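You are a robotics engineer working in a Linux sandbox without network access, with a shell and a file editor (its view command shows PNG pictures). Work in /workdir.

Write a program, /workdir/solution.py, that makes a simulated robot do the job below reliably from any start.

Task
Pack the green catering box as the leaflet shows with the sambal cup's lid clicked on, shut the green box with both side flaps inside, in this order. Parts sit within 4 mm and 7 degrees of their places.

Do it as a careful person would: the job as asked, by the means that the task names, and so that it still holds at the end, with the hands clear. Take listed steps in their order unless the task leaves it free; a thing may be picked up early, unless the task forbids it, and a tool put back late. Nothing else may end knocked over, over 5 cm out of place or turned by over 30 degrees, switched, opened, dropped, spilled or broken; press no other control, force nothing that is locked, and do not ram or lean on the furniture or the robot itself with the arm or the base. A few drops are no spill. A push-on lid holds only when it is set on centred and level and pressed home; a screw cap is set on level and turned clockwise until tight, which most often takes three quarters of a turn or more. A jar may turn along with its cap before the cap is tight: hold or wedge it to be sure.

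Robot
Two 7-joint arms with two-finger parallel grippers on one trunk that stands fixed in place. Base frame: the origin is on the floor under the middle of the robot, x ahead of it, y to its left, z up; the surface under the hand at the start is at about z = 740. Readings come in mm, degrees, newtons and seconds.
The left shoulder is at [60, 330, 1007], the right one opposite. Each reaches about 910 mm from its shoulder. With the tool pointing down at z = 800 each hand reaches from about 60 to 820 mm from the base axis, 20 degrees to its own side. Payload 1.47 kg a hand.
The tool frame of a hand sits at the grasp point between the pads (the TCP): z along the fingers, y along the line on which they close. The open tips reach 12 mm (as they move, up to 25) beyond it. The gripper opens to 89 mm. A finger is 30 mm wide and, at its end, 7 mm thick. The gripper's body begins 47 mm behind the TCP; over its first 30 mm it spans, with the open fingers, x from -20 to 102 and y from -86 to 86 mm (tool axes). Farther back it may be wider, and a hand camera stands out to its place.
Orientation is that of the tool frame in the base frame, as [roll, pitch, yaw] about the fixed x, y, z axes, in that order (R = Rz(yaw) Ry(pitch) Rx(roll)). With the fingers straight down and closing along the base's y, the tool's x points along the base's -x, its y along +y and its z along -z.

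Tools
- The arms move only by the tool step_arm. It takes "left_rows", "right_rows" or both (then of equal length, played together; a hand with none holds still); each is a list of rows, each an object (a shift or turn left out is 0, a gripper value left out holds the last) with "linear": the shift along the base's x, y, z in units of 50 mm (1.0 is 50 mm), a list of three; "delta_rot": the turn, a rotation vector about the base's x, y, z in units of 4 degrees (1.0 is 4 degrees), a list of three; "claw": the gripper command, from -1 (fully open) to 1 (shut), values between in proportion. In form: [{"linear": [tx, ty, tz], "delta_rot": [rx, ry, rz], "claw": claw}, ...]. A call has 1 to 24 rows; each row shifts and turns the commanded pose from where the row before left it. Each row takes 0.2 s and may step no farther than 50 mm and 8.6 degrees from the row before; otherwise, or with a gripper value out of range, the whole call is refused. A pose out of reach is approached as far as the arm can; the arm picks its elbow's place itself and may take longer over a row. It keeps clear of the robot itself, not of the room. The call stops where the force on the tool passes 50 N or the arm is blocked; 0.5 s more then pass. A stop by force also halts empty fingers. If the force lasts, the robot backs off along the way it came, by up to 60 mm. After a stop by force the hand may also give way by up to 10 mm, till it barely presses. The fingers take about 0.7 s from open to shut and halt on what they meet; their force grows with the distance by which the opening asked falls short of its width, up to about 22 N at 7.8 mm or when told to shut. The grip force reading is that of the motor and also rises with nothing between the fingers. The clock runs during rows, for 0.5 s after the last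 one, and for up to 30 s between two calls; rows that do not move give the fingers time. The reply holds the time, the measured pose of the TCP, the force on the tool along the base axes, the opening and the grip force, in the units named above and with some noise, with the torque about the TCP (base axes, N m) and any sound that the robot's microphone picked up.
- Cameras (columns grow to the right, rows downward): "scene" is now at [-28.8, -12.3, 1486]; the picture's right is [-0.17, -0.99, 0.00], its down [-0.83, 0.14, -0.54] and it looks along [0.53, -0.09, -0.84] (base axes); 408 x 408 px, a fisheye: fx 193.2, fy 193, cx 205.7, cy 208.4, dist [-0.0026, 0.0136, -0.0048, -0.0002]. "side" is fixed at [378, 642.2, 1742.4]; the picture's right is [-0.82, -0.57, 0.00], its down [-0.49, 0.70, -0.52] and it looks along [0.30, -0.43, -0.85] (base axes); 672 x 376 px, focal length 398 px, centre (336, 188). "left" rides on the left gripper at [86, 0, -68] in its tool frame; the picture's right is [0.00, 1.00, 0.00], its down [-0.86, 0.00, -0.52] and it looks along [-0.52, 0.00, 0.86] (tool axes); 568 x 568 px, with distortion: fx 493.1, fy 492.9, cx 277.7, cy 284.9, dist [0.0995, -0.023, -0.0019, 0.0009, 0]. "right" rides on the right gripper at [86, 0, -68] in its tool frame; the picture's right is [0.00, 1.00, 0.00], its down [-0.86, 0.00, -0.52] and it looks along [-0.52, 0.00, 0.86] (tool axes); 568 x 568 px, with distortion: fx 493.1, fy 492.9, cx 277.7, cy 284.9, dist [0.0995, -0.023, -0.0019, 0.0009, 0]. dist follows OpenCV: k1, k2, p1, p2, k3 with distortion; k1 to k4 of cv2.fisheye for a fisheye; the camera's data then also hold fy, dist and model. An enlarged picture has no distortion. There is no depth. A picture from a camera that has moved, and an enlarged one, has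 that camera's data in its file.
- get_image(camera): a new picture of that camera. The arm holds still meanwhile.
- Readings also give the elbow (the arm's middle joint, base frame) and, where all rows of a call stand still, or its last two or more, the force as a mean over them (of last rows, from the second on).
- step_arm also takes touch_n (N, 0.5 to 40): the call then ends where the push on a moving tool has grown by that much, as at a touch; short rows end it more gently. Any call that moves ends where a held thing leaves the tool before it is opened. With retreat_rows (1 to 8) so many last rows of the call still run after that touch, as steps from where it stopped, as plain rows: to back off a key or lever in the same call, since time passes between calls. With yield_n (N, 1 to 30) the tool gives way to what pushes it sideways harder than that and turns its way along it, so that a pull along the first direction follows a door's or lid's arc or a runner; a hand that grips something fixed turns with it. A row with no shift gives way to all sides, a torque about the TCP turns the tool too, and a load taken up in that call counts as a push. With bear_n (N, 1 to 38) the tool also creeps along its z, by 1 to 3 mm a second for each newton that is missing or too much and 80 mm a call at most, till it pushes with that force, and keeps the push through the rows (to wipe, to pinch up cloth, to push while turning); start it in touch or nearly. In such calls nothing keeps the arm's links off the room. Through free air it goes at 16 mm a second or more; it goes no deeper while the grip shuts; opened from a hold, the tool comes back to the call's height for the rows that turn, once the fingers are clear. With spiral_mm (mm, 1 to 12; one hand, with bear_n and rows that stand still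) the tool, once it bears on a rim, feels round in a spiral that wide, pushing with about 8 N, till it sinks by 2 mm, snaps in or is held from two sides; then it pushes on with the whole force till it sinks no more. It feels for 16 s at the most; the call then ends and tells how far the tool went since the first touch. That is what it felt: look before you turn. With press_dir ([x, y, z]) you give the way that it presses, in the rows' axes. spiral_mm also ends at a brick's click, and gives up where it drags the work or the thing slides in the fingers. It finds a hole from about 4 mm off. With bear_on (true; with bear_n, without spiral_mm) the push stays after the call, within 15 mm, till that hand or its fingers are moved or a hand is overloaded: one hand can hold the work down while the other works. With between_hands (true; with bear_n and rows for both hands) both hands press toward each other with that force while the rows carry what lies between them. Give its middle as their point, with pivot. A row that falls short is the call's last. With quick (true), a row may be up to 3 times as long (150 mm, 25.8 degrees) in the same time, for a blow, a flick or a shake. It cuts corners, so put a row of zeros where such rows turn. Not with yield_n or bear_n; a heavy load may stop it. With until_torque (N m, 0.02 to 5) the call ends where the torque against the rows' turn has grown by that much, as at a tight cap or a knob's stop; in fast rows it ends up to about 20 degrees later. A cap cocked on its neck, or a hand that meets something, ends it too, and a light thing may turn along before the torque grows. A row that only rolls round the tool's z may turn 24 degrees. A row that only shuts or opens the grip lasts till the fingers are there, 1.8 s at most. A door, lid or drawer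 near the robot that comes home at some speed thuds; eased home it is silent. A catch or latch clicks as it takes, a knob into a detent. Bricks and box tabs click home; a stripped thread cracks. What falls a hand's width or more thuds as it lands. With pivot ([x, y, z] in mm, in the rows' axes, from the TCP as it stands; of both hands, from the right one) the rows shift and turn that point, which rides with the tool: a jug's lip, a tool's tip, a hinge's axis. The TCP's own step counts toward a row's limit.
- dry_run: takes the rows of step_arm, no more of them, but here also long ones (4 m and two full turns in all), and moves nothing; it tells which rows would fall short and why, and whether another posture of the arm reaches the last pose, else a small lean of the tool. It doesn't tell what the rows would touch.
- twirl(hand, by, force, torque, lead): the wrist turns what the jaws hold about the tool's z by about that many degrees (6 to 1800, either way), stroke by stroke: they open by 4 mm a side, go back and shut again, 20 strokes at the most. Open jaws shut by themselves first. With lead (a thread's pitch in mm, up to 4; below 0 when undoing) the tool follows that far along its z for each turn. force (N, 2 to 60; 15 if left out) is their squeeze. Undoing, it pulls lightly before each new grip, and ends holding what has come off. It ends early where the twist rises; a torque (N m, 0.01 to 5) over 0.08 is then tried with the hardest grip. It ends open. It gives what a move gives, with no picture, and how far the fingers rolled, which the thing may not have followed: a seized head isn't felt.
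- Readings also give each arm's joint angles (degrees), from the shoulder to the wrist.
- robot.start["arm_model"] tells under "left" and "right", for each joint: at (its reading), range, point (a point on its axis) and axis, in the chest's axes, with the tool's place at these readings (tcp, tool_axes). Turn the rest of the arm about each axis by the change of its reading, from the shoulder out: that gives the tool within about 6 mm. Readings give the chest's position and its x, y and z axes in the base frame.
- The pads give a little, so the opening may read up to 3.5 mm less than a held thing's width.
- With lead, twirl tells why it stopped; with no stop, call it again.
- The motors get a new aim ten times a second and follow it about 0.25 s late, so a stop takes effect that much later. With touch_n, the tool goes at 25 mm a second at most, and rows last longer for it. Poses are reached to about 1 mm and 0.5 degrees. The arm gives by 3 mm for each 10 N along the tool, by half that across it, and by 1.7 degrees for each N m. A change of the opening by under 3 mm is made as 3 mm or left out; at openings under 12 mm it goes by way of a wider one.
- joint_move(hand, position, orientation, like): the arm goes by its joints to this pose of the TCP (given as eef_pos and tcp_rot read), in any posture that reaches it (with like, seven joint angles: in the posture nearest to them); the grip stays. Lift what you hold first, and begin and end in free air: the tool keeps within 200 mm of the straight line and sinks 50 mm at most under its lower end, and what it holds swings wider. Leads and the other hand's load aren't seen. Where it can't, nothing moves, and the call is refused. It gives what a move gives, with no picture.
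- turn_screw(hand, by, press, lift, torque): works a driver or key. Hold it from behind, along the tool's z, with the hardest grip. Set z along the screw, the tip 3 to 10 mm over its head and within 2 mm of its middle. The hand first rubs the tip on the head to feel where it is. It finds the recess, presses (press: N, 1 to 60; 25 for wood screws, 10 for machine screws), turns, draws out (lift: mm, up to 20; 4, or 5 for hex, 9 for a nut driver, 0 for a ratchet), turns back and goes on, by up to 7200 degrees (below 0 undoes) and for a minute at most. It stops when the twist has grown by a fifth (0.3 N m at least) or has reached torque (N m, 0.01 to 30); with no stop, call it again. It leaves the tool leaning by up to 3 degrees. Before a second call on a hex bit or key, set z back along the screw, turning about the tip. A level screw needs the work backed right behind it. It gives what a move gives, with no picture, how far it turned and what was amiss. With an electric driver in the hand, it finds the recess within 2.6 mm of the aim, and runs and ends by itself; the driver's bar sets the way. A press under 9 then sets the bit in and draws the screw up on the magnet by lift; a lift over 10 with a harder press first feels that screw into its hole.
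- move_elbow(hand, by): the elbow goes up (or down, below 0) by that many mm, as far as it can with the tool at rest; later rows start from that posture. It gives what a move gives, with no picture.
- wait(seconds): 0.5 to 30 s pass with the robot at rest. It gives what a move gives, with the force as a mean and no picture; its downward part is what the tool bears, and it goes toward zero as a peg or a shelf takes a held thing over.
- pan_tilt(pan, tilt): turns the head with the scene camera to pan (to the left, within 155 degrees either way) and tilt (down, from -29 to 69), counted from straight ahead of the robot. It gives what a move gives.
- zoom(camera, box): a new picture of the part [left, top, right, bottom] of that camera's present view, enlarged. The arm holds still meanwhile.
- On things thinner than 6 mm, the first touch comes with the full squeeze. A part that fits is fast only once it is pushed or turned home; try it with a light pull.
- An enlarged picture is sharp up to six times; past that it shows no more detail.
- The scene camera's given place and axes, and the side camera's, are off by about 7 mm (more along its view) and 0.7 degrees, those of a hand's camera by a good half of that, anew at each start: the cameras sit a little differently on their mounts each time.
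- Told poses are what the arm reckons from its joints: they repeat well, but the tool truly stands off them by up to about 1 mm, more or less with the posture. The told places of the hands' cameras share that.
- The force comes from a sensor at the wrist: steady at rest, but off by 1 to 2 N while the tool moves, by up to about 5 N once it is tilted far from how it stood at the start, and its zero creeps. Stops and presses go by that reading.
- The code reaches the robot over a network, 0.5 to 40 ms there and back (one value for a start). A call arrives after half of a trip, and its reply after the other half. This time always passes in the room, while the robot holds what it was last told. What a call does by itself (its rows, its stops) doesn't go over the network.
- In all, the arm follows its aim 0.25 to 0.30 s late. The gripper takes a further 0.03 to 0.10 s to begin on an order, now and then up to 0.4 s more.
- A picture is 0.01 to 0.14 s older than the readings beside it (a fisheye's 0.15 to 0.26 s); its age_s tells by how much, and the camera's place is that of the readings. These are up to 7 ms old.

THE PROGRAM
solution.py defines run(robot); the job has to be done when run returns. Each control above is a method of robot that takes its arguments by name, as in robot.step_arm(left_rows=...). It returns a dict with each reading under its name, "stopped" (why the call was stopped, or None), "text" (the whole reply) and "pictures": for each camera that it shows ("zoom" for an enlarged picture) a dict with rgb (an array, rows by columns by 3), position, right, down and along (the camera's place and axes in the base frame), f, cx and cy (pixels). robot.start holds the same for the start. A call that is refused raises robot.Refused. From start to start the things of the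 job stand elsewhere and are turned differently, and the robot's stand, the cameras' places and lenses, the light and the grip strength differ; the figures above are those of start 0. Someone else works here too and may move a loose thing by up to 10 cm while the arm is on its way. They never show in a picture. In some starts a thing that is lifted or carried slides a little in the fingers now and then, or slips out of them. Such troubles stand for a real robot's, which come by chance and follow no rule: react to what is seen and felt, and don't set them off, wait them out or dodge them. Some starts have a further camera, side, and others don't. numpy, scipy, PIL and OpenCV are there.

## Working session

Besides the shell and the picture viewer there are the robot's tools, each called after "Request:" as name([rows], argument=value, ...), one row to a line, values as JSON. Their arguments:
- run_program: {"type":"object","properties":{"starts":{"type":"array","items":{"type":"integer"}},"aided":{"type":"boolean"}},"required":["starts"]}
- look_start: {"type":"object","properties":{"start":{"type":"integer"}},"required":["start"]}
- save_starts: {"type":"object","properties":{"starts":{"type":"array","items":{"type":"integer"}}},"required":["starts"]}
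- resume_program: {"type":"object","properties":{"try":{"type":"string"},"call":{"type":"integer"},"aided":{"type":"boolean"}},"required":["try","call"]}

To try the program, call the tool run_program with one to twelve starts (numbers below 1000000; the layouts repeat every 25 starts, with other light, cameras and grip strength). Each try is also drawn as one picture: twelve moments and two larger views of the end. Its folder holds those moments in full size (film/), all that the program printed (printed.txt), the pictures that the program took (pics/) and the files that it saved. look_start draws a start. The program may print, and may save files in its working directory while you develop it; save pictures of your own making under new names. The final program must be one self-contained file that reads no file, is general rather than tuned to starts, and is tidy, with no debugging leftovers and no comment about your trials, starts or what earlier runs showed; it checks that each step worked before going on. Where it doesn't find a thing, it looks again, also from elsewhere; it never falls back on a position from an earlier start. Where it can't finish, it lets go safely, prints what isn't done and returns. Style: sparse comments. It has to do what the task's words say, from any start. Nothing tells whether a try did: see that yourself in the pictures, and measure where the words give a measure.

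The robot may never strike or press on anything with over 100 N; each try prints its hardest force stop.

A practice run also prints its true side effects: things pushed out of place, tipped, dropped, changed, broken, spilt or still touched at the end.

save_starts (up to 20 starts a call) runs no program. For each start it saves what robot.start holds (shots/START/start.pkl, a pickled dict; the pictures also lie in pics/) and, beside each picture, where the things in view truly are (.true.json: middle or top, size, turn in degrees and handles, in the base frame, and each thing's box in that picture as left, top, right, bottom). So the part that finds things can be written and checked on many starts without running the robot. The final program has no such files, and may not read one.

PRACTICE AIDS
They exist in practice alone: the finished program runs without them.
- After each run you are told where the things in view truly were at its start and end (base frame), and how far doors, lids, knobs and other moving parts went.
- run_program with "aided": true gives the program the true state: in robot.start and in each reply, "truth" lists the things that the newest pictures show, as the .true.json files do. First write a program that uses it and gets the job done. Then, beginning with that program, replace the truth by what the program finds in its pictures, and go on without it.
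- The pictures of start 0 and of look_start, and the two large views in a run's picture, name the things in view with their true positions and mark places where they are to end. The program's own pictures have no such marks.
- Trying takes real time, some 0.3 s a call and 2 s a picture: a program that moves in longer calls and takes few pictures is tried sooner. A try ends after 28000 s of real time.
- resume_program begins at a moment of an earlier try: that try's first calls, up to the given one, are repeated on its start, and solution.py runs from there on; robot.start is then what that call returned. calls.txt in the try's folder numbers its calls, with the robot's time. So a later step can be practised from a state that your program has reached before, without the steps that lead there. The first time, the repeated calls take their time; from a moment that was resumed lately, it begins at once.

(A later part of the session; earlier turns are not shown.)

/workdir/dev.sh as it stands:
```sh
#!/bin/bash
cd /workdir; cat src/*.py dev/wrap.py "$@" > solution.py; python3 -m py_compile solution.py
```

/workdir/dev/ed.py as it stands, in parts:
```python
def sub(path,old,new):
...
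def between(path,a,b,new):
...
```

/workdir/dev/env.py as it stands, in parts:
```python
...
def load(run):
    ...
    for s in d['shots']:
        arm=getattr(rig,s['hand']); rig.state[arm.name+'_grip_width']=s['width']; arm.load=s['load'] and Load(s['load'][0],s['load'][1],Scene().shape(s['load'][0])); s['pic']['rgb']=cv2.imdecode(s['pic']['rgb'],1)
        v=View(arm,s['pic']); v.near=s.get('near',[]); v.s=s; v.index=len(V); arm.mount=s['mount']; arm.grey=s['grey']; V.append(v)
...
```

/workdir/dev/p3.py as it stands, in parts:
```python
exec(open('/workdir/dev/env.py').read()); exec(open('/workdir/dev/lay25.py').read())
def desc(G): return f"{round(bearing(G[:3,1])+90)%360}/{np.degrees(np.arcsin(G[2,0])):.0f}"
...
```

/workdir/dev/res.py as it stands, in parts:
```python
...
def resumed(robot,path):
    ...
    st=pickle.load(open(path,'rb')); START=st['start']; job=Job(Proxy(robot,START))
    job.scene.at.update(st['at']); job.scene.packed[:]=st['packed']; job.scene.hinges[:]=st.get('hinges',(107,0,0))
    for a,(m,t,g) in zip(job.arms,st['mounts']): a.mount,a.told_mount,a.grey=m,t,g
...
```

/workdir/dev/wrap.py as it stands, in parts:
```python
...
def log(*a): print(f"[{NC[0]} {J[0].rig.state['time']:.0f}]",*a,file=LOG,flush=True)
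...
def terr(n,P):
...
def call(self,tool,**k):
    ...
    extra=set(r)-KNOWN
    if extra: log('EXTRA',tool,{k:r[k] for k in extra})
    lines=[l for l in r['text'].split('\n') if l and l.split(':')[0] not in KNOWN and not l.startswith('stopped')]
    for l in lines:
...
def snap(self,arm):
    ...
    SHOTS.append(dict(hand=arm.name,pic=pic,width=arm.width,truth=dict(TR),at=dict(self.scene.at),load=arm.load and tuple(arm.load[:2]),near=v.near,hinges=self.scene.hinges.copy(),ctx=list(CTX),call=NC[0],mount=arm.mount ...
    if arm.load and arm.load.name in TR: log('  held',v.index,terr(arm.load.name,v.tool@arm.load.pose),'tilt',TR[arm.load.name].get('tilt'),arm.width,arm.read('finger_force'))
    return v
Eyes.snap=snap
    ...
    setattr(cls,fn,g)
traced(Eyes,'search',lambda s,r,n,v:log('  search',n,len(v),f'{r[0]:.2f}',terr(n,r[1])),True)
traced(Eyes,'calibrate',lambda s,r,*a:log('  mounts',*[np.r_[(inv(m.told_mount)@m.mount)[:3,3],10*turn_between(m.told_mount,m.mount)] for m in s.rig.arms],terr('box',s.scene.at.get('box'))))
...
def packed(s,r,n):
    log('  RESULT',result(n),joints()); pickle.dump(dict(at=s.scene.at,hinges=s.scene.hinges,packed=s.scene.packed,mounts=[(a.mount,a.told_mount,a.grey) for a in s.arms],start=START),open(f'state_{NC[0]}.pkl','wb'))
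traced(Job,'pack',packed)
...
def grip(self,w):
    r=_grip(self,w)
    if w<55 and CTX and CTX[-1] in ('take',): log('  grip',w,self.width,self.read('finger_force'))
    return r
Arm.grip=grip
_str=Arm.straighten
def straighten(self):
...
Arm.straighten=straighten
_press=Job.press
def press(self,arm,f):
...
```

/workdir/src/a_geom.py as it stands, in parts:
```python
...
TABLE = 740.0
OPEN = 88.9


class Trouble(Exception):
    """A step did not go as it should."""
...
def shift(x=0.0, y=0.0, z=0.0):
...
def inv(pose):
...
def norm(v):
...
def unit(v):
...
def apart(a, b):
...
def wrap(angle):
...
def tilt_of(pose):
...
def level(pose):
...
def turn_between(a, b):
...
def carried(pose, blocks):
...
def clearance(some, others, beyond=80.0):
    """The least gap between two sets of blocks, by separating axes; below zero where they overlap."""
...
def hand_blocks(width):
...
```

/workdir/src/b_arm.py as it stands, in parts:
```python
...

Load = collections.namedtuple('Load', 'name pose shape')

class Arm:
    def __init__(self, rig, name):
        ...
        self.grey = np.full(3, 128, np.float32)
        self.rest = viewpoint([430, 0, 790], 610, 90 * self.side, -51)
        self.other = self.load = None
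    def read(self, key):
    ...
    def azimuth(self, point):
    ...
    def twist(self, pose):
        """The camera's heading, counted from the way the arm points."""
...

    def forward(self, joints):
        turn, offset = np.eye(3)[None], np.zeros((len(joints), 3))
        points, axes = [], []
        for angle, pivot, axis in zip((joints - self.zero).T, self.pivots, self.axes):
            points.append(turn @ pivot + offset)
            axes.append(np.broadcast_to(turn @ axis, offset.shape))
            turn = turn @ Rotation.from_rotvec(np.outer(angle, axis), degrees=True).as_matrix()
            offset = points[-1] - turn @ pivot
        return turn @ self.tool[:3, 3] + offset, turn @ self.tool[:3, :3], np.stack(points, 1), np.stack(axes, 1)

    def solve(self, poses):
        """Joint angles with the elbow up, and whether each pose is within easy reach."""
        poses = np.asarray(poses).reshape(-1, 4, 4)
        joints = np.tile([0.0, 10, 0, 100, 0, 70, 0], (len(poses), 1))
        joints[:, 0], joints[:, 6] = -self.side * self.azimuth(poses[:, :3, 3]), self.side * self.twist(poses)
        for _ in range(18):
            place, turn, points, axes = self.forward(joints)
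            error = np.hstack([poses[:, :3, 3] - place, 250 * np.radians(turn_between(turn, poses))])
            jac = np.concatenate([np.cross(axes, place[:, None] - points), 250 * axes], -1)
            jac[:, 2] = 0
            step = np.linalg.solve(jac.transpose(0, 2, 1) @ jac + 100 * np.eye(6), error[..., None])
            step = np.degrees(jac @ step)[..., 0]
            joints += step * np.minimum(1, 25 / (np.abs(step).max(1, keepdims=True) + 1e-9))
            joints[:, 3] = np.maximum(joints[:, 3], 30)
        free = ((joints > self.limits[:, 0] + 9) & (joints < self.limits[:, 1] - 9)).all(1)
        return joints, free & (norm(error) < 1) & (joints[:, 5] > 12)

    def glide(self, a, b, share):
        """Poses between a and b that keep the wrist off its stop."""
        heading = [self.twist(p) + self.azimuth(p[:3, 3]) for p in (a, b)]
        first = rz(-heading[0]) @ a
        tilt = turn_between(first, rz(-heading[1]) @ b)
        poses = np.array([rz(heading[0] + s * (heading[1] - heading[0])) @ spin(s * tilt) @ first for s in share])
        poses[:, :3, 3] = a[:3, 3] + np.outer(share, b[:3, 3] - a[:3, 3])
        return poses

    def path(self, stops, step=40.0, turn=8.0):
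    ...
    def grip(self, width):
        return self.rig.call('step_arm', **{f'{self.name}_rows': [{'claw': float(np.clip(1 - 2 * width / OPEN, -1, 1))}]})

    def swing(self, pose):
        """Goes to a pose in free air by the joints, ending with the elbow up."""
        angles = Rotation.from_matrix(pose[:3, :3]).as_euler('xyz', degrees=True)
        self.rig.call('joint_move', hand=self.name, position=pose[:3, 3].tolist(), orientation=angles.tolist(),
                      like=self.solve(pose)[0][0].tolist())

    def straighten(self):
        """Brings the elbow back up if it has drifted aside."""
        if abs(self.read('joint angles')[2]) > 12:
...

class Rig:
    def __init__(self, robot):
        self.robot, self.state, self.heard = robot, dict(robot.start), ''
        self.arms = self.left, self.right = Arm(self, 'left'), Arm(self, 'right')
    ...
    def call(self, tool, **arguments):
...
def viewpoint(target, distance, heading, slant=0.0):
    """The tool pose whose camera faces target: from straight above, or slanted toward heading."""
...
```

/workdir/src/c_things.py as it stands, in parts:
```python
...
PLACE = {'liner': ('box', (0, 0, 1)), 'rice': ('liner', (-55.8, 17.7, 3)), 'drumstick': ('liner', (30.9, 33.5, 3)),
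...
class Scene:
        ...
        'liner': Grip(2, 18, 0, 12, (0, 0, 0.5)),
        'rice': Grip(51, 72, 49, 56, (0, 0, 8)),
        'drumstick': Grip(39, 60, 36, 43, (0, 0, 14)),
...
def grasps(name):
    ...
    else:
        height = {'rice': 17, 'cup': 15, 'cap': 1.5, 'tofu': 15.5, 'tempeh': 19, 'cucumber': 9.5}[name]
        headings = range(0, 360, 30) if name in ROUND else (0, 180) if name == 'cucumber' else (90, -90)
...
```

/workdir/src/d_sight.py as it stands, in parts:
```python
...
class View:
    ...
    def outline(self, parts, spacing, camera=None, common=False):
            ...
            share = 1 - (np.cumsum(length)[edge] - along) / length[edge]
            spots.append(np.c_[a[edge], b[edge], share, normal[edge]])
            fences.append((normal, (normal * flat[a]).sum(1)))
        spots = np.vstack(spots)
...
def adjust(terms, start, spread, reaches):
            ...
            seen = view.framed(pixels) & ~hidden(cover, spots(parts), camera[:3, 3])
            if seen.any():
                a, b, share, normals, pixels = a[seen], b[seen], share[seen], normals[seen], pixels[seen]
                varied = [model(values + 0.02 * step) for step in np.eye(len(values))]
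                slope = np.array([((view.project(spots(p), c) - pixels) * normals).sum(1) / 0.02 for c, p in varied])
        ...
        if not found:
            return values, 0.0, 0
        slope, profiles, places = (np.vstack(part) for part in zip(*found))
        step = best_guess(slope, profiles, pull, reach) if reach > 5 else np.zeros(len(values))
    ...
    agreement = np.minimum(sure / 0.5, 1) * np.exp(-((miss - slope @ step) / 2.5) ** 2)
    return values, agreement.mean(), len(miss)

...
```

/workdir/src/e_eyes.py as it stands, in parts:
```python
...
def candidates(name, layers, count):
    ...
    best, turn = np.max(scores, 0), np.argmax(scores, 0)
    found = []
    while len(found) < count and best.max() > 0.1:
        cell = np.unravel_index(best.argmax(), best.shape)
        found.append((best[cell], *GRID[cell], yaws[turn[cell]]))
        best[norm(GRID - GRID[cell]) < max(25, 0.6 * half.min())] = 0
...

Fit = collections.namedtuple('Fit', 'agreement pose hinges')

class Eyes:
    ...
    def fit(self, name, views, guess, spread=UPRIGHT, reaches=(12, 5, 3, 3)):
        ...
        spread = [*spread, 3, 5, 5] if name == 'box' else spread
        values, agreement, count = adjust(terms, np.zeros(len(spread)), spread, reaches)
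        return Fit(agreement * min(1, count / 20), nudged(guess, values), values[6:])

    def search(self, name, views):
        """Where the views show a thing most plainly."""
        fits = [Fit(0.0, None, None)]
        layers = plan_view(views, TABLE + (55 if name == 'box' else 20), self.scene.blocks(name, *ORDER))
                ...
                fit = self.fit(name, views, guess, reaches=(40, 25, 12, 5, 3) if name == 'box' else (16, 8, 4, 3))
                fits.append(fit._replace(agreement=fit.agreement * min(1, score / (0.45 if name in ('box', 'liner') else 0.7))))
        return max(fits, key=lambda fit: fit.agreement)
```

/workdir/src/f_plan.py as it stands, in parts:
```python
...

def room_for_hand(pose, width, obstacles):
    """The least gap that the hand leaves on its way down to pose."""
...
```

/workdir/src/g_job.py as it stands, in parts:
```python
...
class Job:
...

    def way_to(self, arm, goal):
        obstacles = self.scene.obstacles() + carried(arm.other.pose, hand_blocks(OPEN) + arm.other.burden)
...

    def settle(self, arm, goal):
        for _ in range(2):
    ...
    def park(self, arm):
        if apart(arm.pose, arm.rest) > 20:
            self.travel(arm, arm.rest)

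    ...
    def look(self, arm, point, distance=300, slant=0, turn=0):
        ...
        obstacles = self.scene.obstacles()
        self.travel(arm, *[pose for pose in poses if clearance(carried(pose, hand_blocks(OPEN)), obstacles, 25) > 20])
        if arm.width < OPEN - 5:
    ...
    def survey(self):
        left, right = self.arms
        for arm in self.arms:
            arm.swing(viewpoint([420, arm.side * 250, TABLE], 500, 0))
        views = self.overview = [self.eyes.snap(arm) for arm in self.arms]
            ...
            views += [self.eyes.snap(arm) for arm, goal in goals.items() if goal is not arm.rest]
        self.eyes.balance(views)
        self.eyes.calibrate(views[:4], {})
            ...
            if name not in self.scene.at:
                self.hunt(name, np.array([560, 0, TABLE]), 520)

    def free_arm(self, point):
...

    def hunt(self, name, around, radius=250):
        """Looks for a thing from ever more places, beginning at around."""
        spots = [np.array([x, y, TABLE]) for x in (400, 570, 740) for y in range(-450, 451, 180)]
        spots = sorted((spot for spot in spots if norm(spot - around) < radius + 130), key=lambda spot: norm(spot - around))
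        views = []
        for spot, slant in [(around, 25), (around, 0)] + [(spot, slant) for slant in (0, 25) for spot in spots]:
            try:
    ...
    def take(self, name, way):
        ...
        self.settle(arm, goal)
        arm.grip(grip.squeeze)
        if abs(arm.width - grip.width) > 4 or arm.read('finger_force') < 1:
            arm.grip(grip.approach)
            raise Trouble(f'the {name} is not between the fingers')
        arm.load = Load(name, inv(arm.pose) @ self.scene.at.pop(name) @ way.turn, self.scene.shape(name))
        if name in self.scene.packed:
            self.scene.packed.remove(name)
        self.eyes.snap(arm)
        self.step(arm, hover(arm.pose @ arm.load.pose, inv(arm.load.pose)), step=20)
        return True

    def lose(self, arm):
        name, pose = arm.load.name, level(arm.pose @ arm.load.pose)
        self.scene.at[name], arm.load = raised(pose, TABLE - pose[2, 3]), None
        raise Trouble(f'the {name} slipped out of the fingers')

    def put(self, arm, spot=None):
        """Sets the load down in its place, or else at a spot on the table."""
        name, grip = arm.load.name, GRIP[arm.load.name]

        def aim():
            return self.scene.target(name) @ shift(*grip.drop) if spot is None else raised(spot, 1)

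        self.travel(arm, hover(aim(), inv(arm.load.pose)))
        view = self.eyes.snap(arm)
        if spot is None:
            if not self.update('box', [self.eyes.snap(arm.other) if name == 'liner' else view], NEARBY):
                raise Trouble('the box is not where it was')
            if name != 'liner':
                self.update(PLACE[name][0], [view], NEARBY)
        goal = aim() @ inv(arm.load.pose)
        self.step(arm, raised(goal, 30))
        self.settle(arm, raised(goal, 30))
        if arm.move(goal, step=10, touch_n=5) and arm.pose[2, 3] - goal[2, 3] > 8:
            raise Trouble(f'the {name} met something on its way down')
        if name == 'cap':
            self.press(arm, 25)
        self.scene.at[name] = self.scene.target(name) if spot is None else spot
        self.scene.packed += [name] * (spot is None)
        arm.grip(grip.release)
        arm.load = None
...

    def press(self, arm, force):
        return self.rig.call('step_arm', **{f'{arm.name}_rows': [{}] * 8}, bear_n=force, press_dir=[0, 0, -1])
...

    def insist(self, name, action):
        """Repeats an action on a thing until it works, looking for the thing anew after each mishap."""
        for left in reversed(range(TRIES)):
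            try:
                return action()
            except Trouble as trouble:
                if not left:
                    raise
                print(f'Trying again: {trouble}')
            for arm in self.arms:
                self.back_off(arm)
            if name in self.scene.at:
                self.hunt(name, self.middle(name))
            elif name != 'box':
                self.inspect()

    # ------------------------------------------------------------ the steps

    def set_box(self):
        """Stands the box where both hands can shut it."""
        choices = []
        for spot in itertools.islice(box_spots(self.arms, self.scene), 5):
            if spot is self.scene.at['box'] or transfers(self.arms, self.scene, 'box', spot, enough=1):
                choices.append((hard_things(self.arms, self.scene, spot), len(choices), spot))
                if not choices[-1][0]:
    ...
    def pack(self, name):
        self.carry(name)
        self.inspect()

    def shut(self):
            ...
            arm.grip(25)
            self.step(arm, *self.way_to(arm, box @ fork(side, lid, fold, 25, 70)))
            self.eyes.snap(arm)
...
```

View /workdir/t.png

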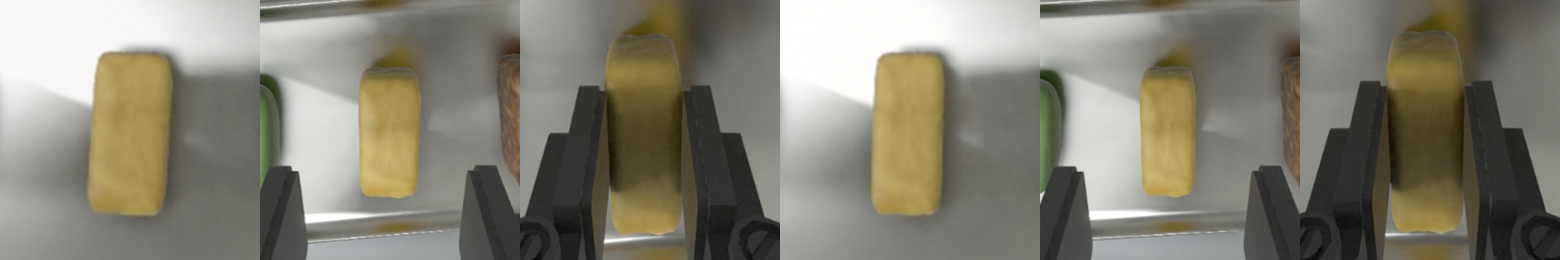

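```bash
cd /workdir
python3 - <<'E'
exec(open('/workdir/dev/ed.py').read())
between('src/b_arm.py','    def forward(self','    def glide(','''    def forward(self, joints):
        """The tool's poses, and a point on each joint's axis and its direction."""
        turn, offset = np.eye(3)[None], np.zeros((len(joints), 3))
        points, axes = [], []
        for angle, pivot, axis in zip((joints - self.zero).T, self.pivots, self.axes):
            points.append(turn @ pivot + offset)
            axes.append(np.broadcast_to(turn @ axis, offset.shape))
            turn = turn @ Rotation.from_rotvec(np.outer(angle, axis), degrees=True).as_matrix()
            offset = points[-1] - turn @ pivot
        poses = np.tile(np.eye(4), (len(joints), 1, 1))
        poses[:, :3, :3], poses[:, :3, 3] = turn, offset
        return poses @ self.tool, np.stack(points, 1), np.stack(axes, 1)

    def off_wall(self, poses, points):
        """How far the arm and the hand stay from the wall on the right."""
        hand = poses[:, 1] @ np.array([(111, 0, -80, 1), (0, 70, -60, 1), (0, -70, -60, 1)]).T - 10
        return np.hstack([points[:, 2:, 1] - (90, 90, 75, 75, 60), hand]).min(1) - self.rig.wall

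    def solve(self, poses):
        """Joint angles with the elbow up, and whether each pose is within easy reach."""
        poses = np.asarray(poses).reshape(-1, 4, 4)
        joints = np.tile([0.0, 10, 0, 100, 0, 70, 0], (len(poses), 1))
        joints[:, 0], joints[:, 6] = -self.side * self.azimuth(poses[:, :3, 3]), self.side * self.twist(poses)
        for _ in range(18):
            reached, points, axes = self.forward(joints)
            error = np.hstack([(poses - reached)[:, :3, 3], 250 * np.radians(turn_between(reached, poses))])
            jac = np.concatenate([np.cross(axes, reached[:, None, :3, 3] - points), 250 * axes], -1)
            jac[:, 2] = 0
            step = np.linalg.solve(jac.transpose(0, 2, 1) @ jac + 100 * np.eye(6), error[..., None])
            step = np.degrees(jac @ step)[..., 0]
            joints += step * np.minimum(1, 25 / (np.abs(step).max(1, keepdims=True) + 1e-9))
            joints[:, 3] = np.maximum(joints[:, 3], 30)
        free = ((joints > self.limits[:, 0] + 9) & (joints < self.limits[:, 1] - 9)).all(1)
        return joints, free & (norm(error) < 1) & (joints[:, 5] > 12) & (self.off_wall(poses, points) > 0)

''')
between('src/b_arm.py','\n    def straighten','\n\nclass Rig','')
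sub('src/b_arm.py',"self.robot, self.state, self.heard = robot, dict(robot.start), ''","self.robot, self.state, self.heard, self.wall = robot, dict(robot.start), '', NEAREST_WALL")
sub('src/a_geom.py',"OPEN = 88.9\n","NEAREST_WALL = -500.0\nOPEN = 88.9\n")
sub('src/b_arm.py',"790], 610, 90 * self.side, -51)","790], 590, 90 * self.side, -44)")
sub('src/b_arm.py',"'name pose shape'","'name pose shape origin'")
sub('src/b_arm.py',"""        self.rig.call('joint_move', hand=self.name, position=pose[:3, 3].tolist(), orientation=angles.tolist(),
                      like=self.solve(pose)[0][0].tolist())""","""        return self.rig.call('joint_move', hand=self.name, position=pose[:3, 3].tolist(), orientation=angles.tolist(),
                             like=self.solve(pose)[0][0].tolist())['stopped']""")
sub('src/b_arm.py',"""        return self.rig.call('step_arm', **{f'{self.name}_rows': [{'claw': float(np.clip(1 - 2 * width / OPEN, -1, 1))}]})""","""        self.rig.call('step_arm', **{f'{self.name}_rows': [{'claw': float(np.clip(1 - 2 * width / OPEN, -1, 1))}]})""")
sub('src/f_plan.py','def room_for_hand','''def can_swing(arm, goal, obstacles, margin=25.0):
    """Whether the empty hand stays in free air if the joints turn straight to their angles at goal."""
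    poses, points, _ = arm.forward(np.linspace(arm.read('joint angles'), arm.solve(goal)[0][0], 25))
    room, way = arm.off_wall(poses, points), poses[:, :3, 3]
    direct = norm(way - np.linspace(way[0], way[-1], len(way))).max() < 170 and way[:, 2].min() > way[[0, -1], 2].min() - 35
    return direct and room.min() >= min(room[0], 0) - 1 and all(
        clearance(carried(pose, hand_blocks(arm.width)), obstacles, margin) >= margin for pose in poses[::-1])


def room_for_hand''')
between('src/c_things.py',"        'rice': Grip(","LEANS =","""        'rice': Grip(52, 72, 50, 57, (0, 0, 8)),
        'drumstick': Grip(39, 60, 36.5, 43, (0, 0, 14)),
        'cup': Grip(39.6, 60, 36, 45, (-0.8, 0, 0.5)),
        'cap': Grip(44.6, 62, 37, 49, (0, 0, 8)),
        'tofu': Grip(23, 44, 22.5, 28, (0, 0, 10)),
        'tempeh': Grip(20, 40, 17.5, 23.5, (0, 0, 10)),
        'cucumber': Grip(24.8, 44, 22.5, 28, (0, 0.5, 14))}
""")
sub('src/c_things.py',"'tofu': 15.5, 'tempeh': 19, 'cucumber': 9.5}","'tofu': 14.5, 'tempeh': 19, 'cucumber': 11.5}")
sub('src/d_sight.py',"""            spots.append(np.c_[a[edge], b[edge], share, normal[edge]])
""","""            edge_on = cv2.contourArea(flat[a].astype(np.float32)) < length.sum()
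            spots.append(np.c_[a[edge], b[edge], share, normal[edge]][:0 if edge_on else None])
""")
sub('src/d_sight.py',"""    Returns the values, how well the outlines agree with the edges (0 to 1), and how many spots were in sight.\"\"\"""","""    Returns the values, how well the outlines agree with the edges (0 to 1), and the most that a view shows of one.\"\"\"""")
sub('src/d_sight.py',"        found = []\n        for view, tone, cover, model in terms:\n            camera, parts = model(values)\n","        found, shown = [], 0.0\n        for view, tone, cover, model in terms:\n            camera, parts = model(values)\n            if not parts:\n                continue\n")
sub('src/d_sight.py',"            if seen.any():\n","            if seen.any():\n                shown = max(shown, seen.mean())\n")
sub('src/d_sight.py',"return values, 0.0, 0\n","return values, 0.0, 0.0\n")
sub('src/d_sight.py',"return values, agreement.mean(), len(miss)","return values, agreement.sum() / max(len(miss), 25), shown")
sub('src/e_eyes.py',"'agreement pose hinges'","'agreement shown pose hinges'")
sub('src/e_eyes.py',"values, agreement, count = adjust","values, agreement, shown = adjust")
sub('src/e_eyes.py',"Fit(agreement * min(1, count / 20), nudged","Fit(agreement, shown, nudged")
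sub('src/e_eyes.py',"Fit(0.0, None, None)","Fit(0.0, 0.0, None, None)")
sub('src/e_eyes.py',"""                fits.append(fit._replace(agreement=fit.agreement * min(1, score / (0.45 if name in ('box', 'liner') else 0.7))))""","""                plain = min(1, score / (0.45 if name in ('box', 'liner') else 0.7)) * min(1, fit.shown / 0.6)
                fits.append(fit._replace(agreement=fit.agreement * plain))""")
between('src/g_job.py','    def way_to','    def settle','''    def obstacles(self, arm):
        return self.scene.obstacles() + carried(arm.other.pose, hand_blocks(OPEN) + arm.other.burden)

    def travel(self, arm, *goals, alone=True):
        """Goes to the first of the goals that can be reached: with a load low and level, without one by the joints."""
        if alone:
            self.park(arm.other)
        obstacles, body = self.obstacles(arm), hand_blocks(arm.width) + arm.burden
        for goal in np.array(goals)[arm.solve(goals)[1]][:6]:
            if not arm.load and can_swing(arm, goal, obstacles):
                return self.check(arm, arm.swing(goal))
            stops = route(arm, arm.pose, goal, body, obstacles, self.scene.at.get('box', shift(450)))
            if stops and arm.load:
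                return self.step(arm, *stops)
            while stops:
                k = next((k for k in reversed(range(len(stops))) if can_swing(arm, stops[k], obstacles)), None)
                self.check(arm, arm.move(stops[0]) if k is None else arm.swing(stops[k]))
                stops = stops[(k or 0) + 1:]
            if stops is not None:
                return None
        raise Trouble(f'the {arm.name} hand has no free way')

    def check(self, arm, stopped):
        if stopped and arm.load and 'left the tool' in stopped:
            self.lose(arm)
        if stopped:
            raise Trouble(stopped)

    def step(self, arm, *stops, **options):
        self.check(arm, arm.move(*stops, **options))

''')
sub('src/g_job.py',"self.travel(arm, arm.rest)","self.travel(arm, arm.rest, alone=False)")
sub('src/g_job.py',"obstacles, 25) > 20])","obstacles, 40) > 30])")
between('src/g_job.py','        for arm in self.arms:\n            arm.swing(viewpoint([420','        self.eyes.balance','''        views = self.overview = []
        stations = [(arm, viewpoint([x, arm.side * y, TABLE], 500, 0, slant))
                    for x, y, slant in ((420, 250, 0), (590, 280, 12), (690, 280, 3)) for arm in self.arms]
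        for arm, pose in stations + [(left, viewpoint([450, 0, TABLE], 500, -30)), (right, viewpoint([720, 0, TABLE], 480, 25, 5))]:
            if len(views) >= len(stations):
                self.check(arm.other, arm.other.swing(arm.other.rest))
            self.check(arm, arm.swing(pose))
            views.append(self.eyes.snap(arm))
''')
sub('src/g_job.py',"""                self.hunt(name, np.array([560, 0, TABLE]), 520)
""","""                self.hunt(name, np.array([560, 0, TABLE]))
        self.rig.wall = min(NEAREST_WALL, *(pose[1, 3] - 110 for pose in self.scene.at.values()))
""")
sub('src/g_job.py',"def hunt(self, name, around, radius=250)","def hunt(self, name, around)")
sub('src/g_job.py',"spots = sorted((spot for spot in spots if norm(spot - around) < radius + 130), key=lambda spot: norm(spot - around))","spots.sort(key=lambda spot: norm(spot - around))")
sub('src/g_job.py',"[(spot, slant) for slant in (0, 25) for spot in spots]","list(zip(spots, itertools.cycle((0, 25))))")
between('src/g_job.py',"        arm.grip(grip.squeeze)","    def press(",'''        arm.grip(grip.squeeze)
        self.rig.call('wait', seconds=0.5)
        if abs(arm.width - grip.width) > 3 or (name in ROUND and arm.read('finger_force') < 1.5):
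            arm.grip(grip.approach)
            raise Trouble(f'the {name} is not between the fingers')
        origin = self.scene.at.pop(name) @ way.turn
        arm.load = Load(name, inv(arm.pose) @ origin, self.scene.shape(name), origin)
        if name in self.scene.packed:
            self.scene.packed.remove(name)
        self.eyes.snap(arm)
        self.step(arm, hover(origin, way.grasp), step=20)
        return True

    def lose(self, arm):
        name, pose = arm.load.name, level(arm.pose @ arm.load.pose)
        self.scene.at[name], arm.load = raised(pose, TABLE - pose[2, 3]), None
        raise Trouble(f'the {name} slipped out of the fingers')

    def box_stands(self, watcher):
        """Whether the resting hand sees the box where it is believed to be."""
        view = self.eyes.snap(watcher)
        fit = self.eyes.fit('box', [view], self.scene.at['box'])
        if fit.agreement > SEEN and apart(fit.pose, self.scene.at['box']) < 8:
            return True
        self.accept('box', self.eyes.search('box', [view]))
        return False

    def put(self, arm, spot=None):
        """Sets the load down in its place, or else at a spot on the table."""
        name, grip = arm.load.name, GRIP[arm.load.name]

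        def aim():
            return self.scene.target(name) @ shift(*grip.drop) if spot is None else raised(spot, 1)

        above = hover(aim(), inv(arm.load.pose))
        aside = [shift(*(-d * unit(above[:3, 0] * (1, 1, 0)))) @ above for d in (40, 25)]
        self.travel(arm, *aside * (name == 'cap' and tilt_of(above) < 165), above)
        view = self.eyes.snap(arm)
        if spot is None and (name == 'liner' or not self.update(PLACE[name][0], [view], NEARBY)):
            if not self.box_stands(arm.other):
                raise Trouble('the box is not where it was')
        goal = aim() @ inv(arm.load.pose)
        self.step(arm, hover(aim(), inv(arm.load.pose)), raised(goal, 30))
        self.settle(arm, raised(goal, 30))
        stopped = arm.move(goal, step=10, touch_n=5)
        if stopped and ('left the tool' in stopped or arm.pose[2, 3] - goal[2, 3] > (8 if spot is None else 20)):
            self.check(arm, stopped)
        if name == 'cap' and spot is None:
            self.press(arm, 25)
        self.scene.at[name] = self.scene.target(name) if spot is None else spot
        self.scene.packed += [name] * (spot is None)
        arm.grip(grip.release if spot is None else grip.approach)
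        arm.load = None
        self.step(arm, raised(arm.pose, HOVER), step=20)

''')
between('src/g_job.py',"    def insist(","    # ------------------------------------------------------------ the steps",'''    def insist(self, name, action):
        """Repeats an action on a thing until it works, taking stock anew after each mishap."""
        for attempt in range(TRIES):
            try:
                if attempt:
                    self.recover(name)
                return action()
            except Trouble as trouble:
                if attempt == TRIES - 1:
                    raise
                print(f'Trying again: {trouble}')

    def recover(self, name):
        for arm in self.arms:
            self.back_off(arm)
        for arm in self.arms:
            if arm.load:
                self.put(arm, arm.load.origin)
                if name != 'box':
                    self.inspect()
        if name not in self.scene.packed:
            self.hunt(name, self.middle(name))

''')
sub('src/g_job.py',"self.step(arm, *self.way_to(arm, box @ fork(side, lid, fold, 25, 70)))","self.travel(arm, box @ fork(side, lid, fold, 25, 70), alone=False)")
sub('src/g_job.py',"        self.carry(name)\n        self.inspect()","        if name not in self.scene.packed:\n            self.carry(name)\n        self.inspect()")
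between('dev/wrap.py','_str=Arm.straighten','_press=Job.press','')
sub('dev/wrap.py',"f'{r[0]:.2f}',terr(n,r[1])","f'{r[0]:.2f}',terr(n,r.pose)")
sub('dev/wrap.py',"arm.width,arm.read('finger_force'))\n","arm.width,arm.read('finger_force'),'J3',arm.read('joint angles')[2])\n")
sub('dev/wrap.py',"    if w<55 and CTX","    if w<55 and w!=GRIP['box'].approach and w not in(18,44,40) and CTX")
sub('dev/wrap.py',"    if extra: log('EXTRA',tool,{k:r[k] for k in extra})\n","")
sub('dev/wrap.py',"job.rig" if False else "pickle.dump(dict(at=s.scene.at,hinges","pickle.dump(dict(wall=s.rig.wall,at=s.scene.at,hinges")
sub('dev/res.py',"job.scene.at.update(st['at']);","job.rig.wall=st.get('wall',-500); job.scene.at.update(st['at']);")
sub('dev/env.py',"Scene().shape(s['load'][0]))","Scene().shape(s['load'][0]),None)")
E
cat dev/p3.py; ./dev.sh
```

```text
exec(open('/workdir/dev/env.py').read()); exec(open('/workdir/dev/lay25.py').read())
def desc(G): return f"{round(bearing(G[:3,1])+90)%360}/{np.degrees(np.arcsin(G[2,0])):.0f}"
for s in [int(a) for a in sys.argv[1:]] or range(25):
    rig,sc=layout(s); t=time.time(); best=None; n=0
    if len(sc.at)<9: print(s,'missing',set(ORDER)-set(sc.at)); continue
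    for pose in itertools.islice(box_spots(rig.arms,sc),8):
        n+=1
        w=[None] if pose is sc.at['box'] else transfers(rig.arms,sc,'box',pose)
        if not w: continue
        h=hard_things(rig.arms,sc,pose)
        if best is None or h<best[0]: best=(h,pose,w[0])
        if h==0: break
    t1=time.time()-t
    if best is None: print(s,'NO SPOT',n); continue
    h,pose,w=best; out=[f"box {pose[:2,3].round()} {yaw_of(pose):.0f} n{n} h{h} {t1:.1f}s"]
    for name in ('box',)+ORDER:
        goal=pose if name=='box' else sc.target(name)
        if name=='box' and w is None: continue
        W=transfers(rig.arms,sc,name,goal); txt='NONE'
        for i,w in enumerate(W):
            held=w.turn@w.grasp; body=hand_blocks(GRIP[name].width)+carried(inv(held),sc.shape(name))
            t=time.time(); r=route(w.arm,hover(sc.at[name],held),hover(goal,w.grasp),body,sc.obstacles(name)+carried(w.arm.other.rest,hand_blocks(OPEN)),sc.at['box'])
            if r: txt=f"{w.arm.name[0]}{desc(w.grasp)} c{w.cost:.0f} r{len(r)}"+(f" h{max(p[2,3] for p in r)-r[-1][2,3]:.0f}" if max(p[2,3] for p in r)-r[-1][2,3]>8 else '')+(f" i{i}" if i else '')+(f" {time.time()-t:.0f}s" if time.time()-t>1 else ''); break
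            txt='NOROUTE'
        out.append(f"{name[:4]}:{txt}"); sc.at[name]=goal; sc.packed.append(name)
    print(s,' | '.join(out),flush=True)
```

```bash
cd /workdir; ls; ls src dev; wc -l src/*.py
```

```text
__pycache__
data
dev
dev.sh
m_side0.png
m_side12.png
m_side24.png
mk.sh
mo.py
mont.py
pics
runs
shots
solution.py
src
start0
summ.py
summ.txt
t.png
t1.png
dev:
cal1.py
cal2.py
cal3.py
cam.py
collect.py
dv.py
e1.py
e2.py
e3.py
e4.py
e4lib.py
ed.py
env.py
kin.py
lay.py
lay25.py
lib0.py
p1.py
p2.py
p3.py
p4.py
p5.py
plan_test.py
r1.py
r2.py
r3.py
res.py
s1.py
s2.py
shape.py
shape2.py
truth.py
v1.py
v2.py
v3.py
v4.py
v5.py
wrap.py
x1.py
x2.py
x3.py

src:
a_geom.py
b_arm.py
c_things.py
d_sight.py
e_eyes.py
f_plan.py
g_job.py
  168 src/a_geom.py
  145 src/b_arm.py
  148 src/c_things.py
  239 src/d_sight.py
  148 src/e_eyes.py
  141 src/f_plan.py
  339 src/g_job.py
 1328 total
```

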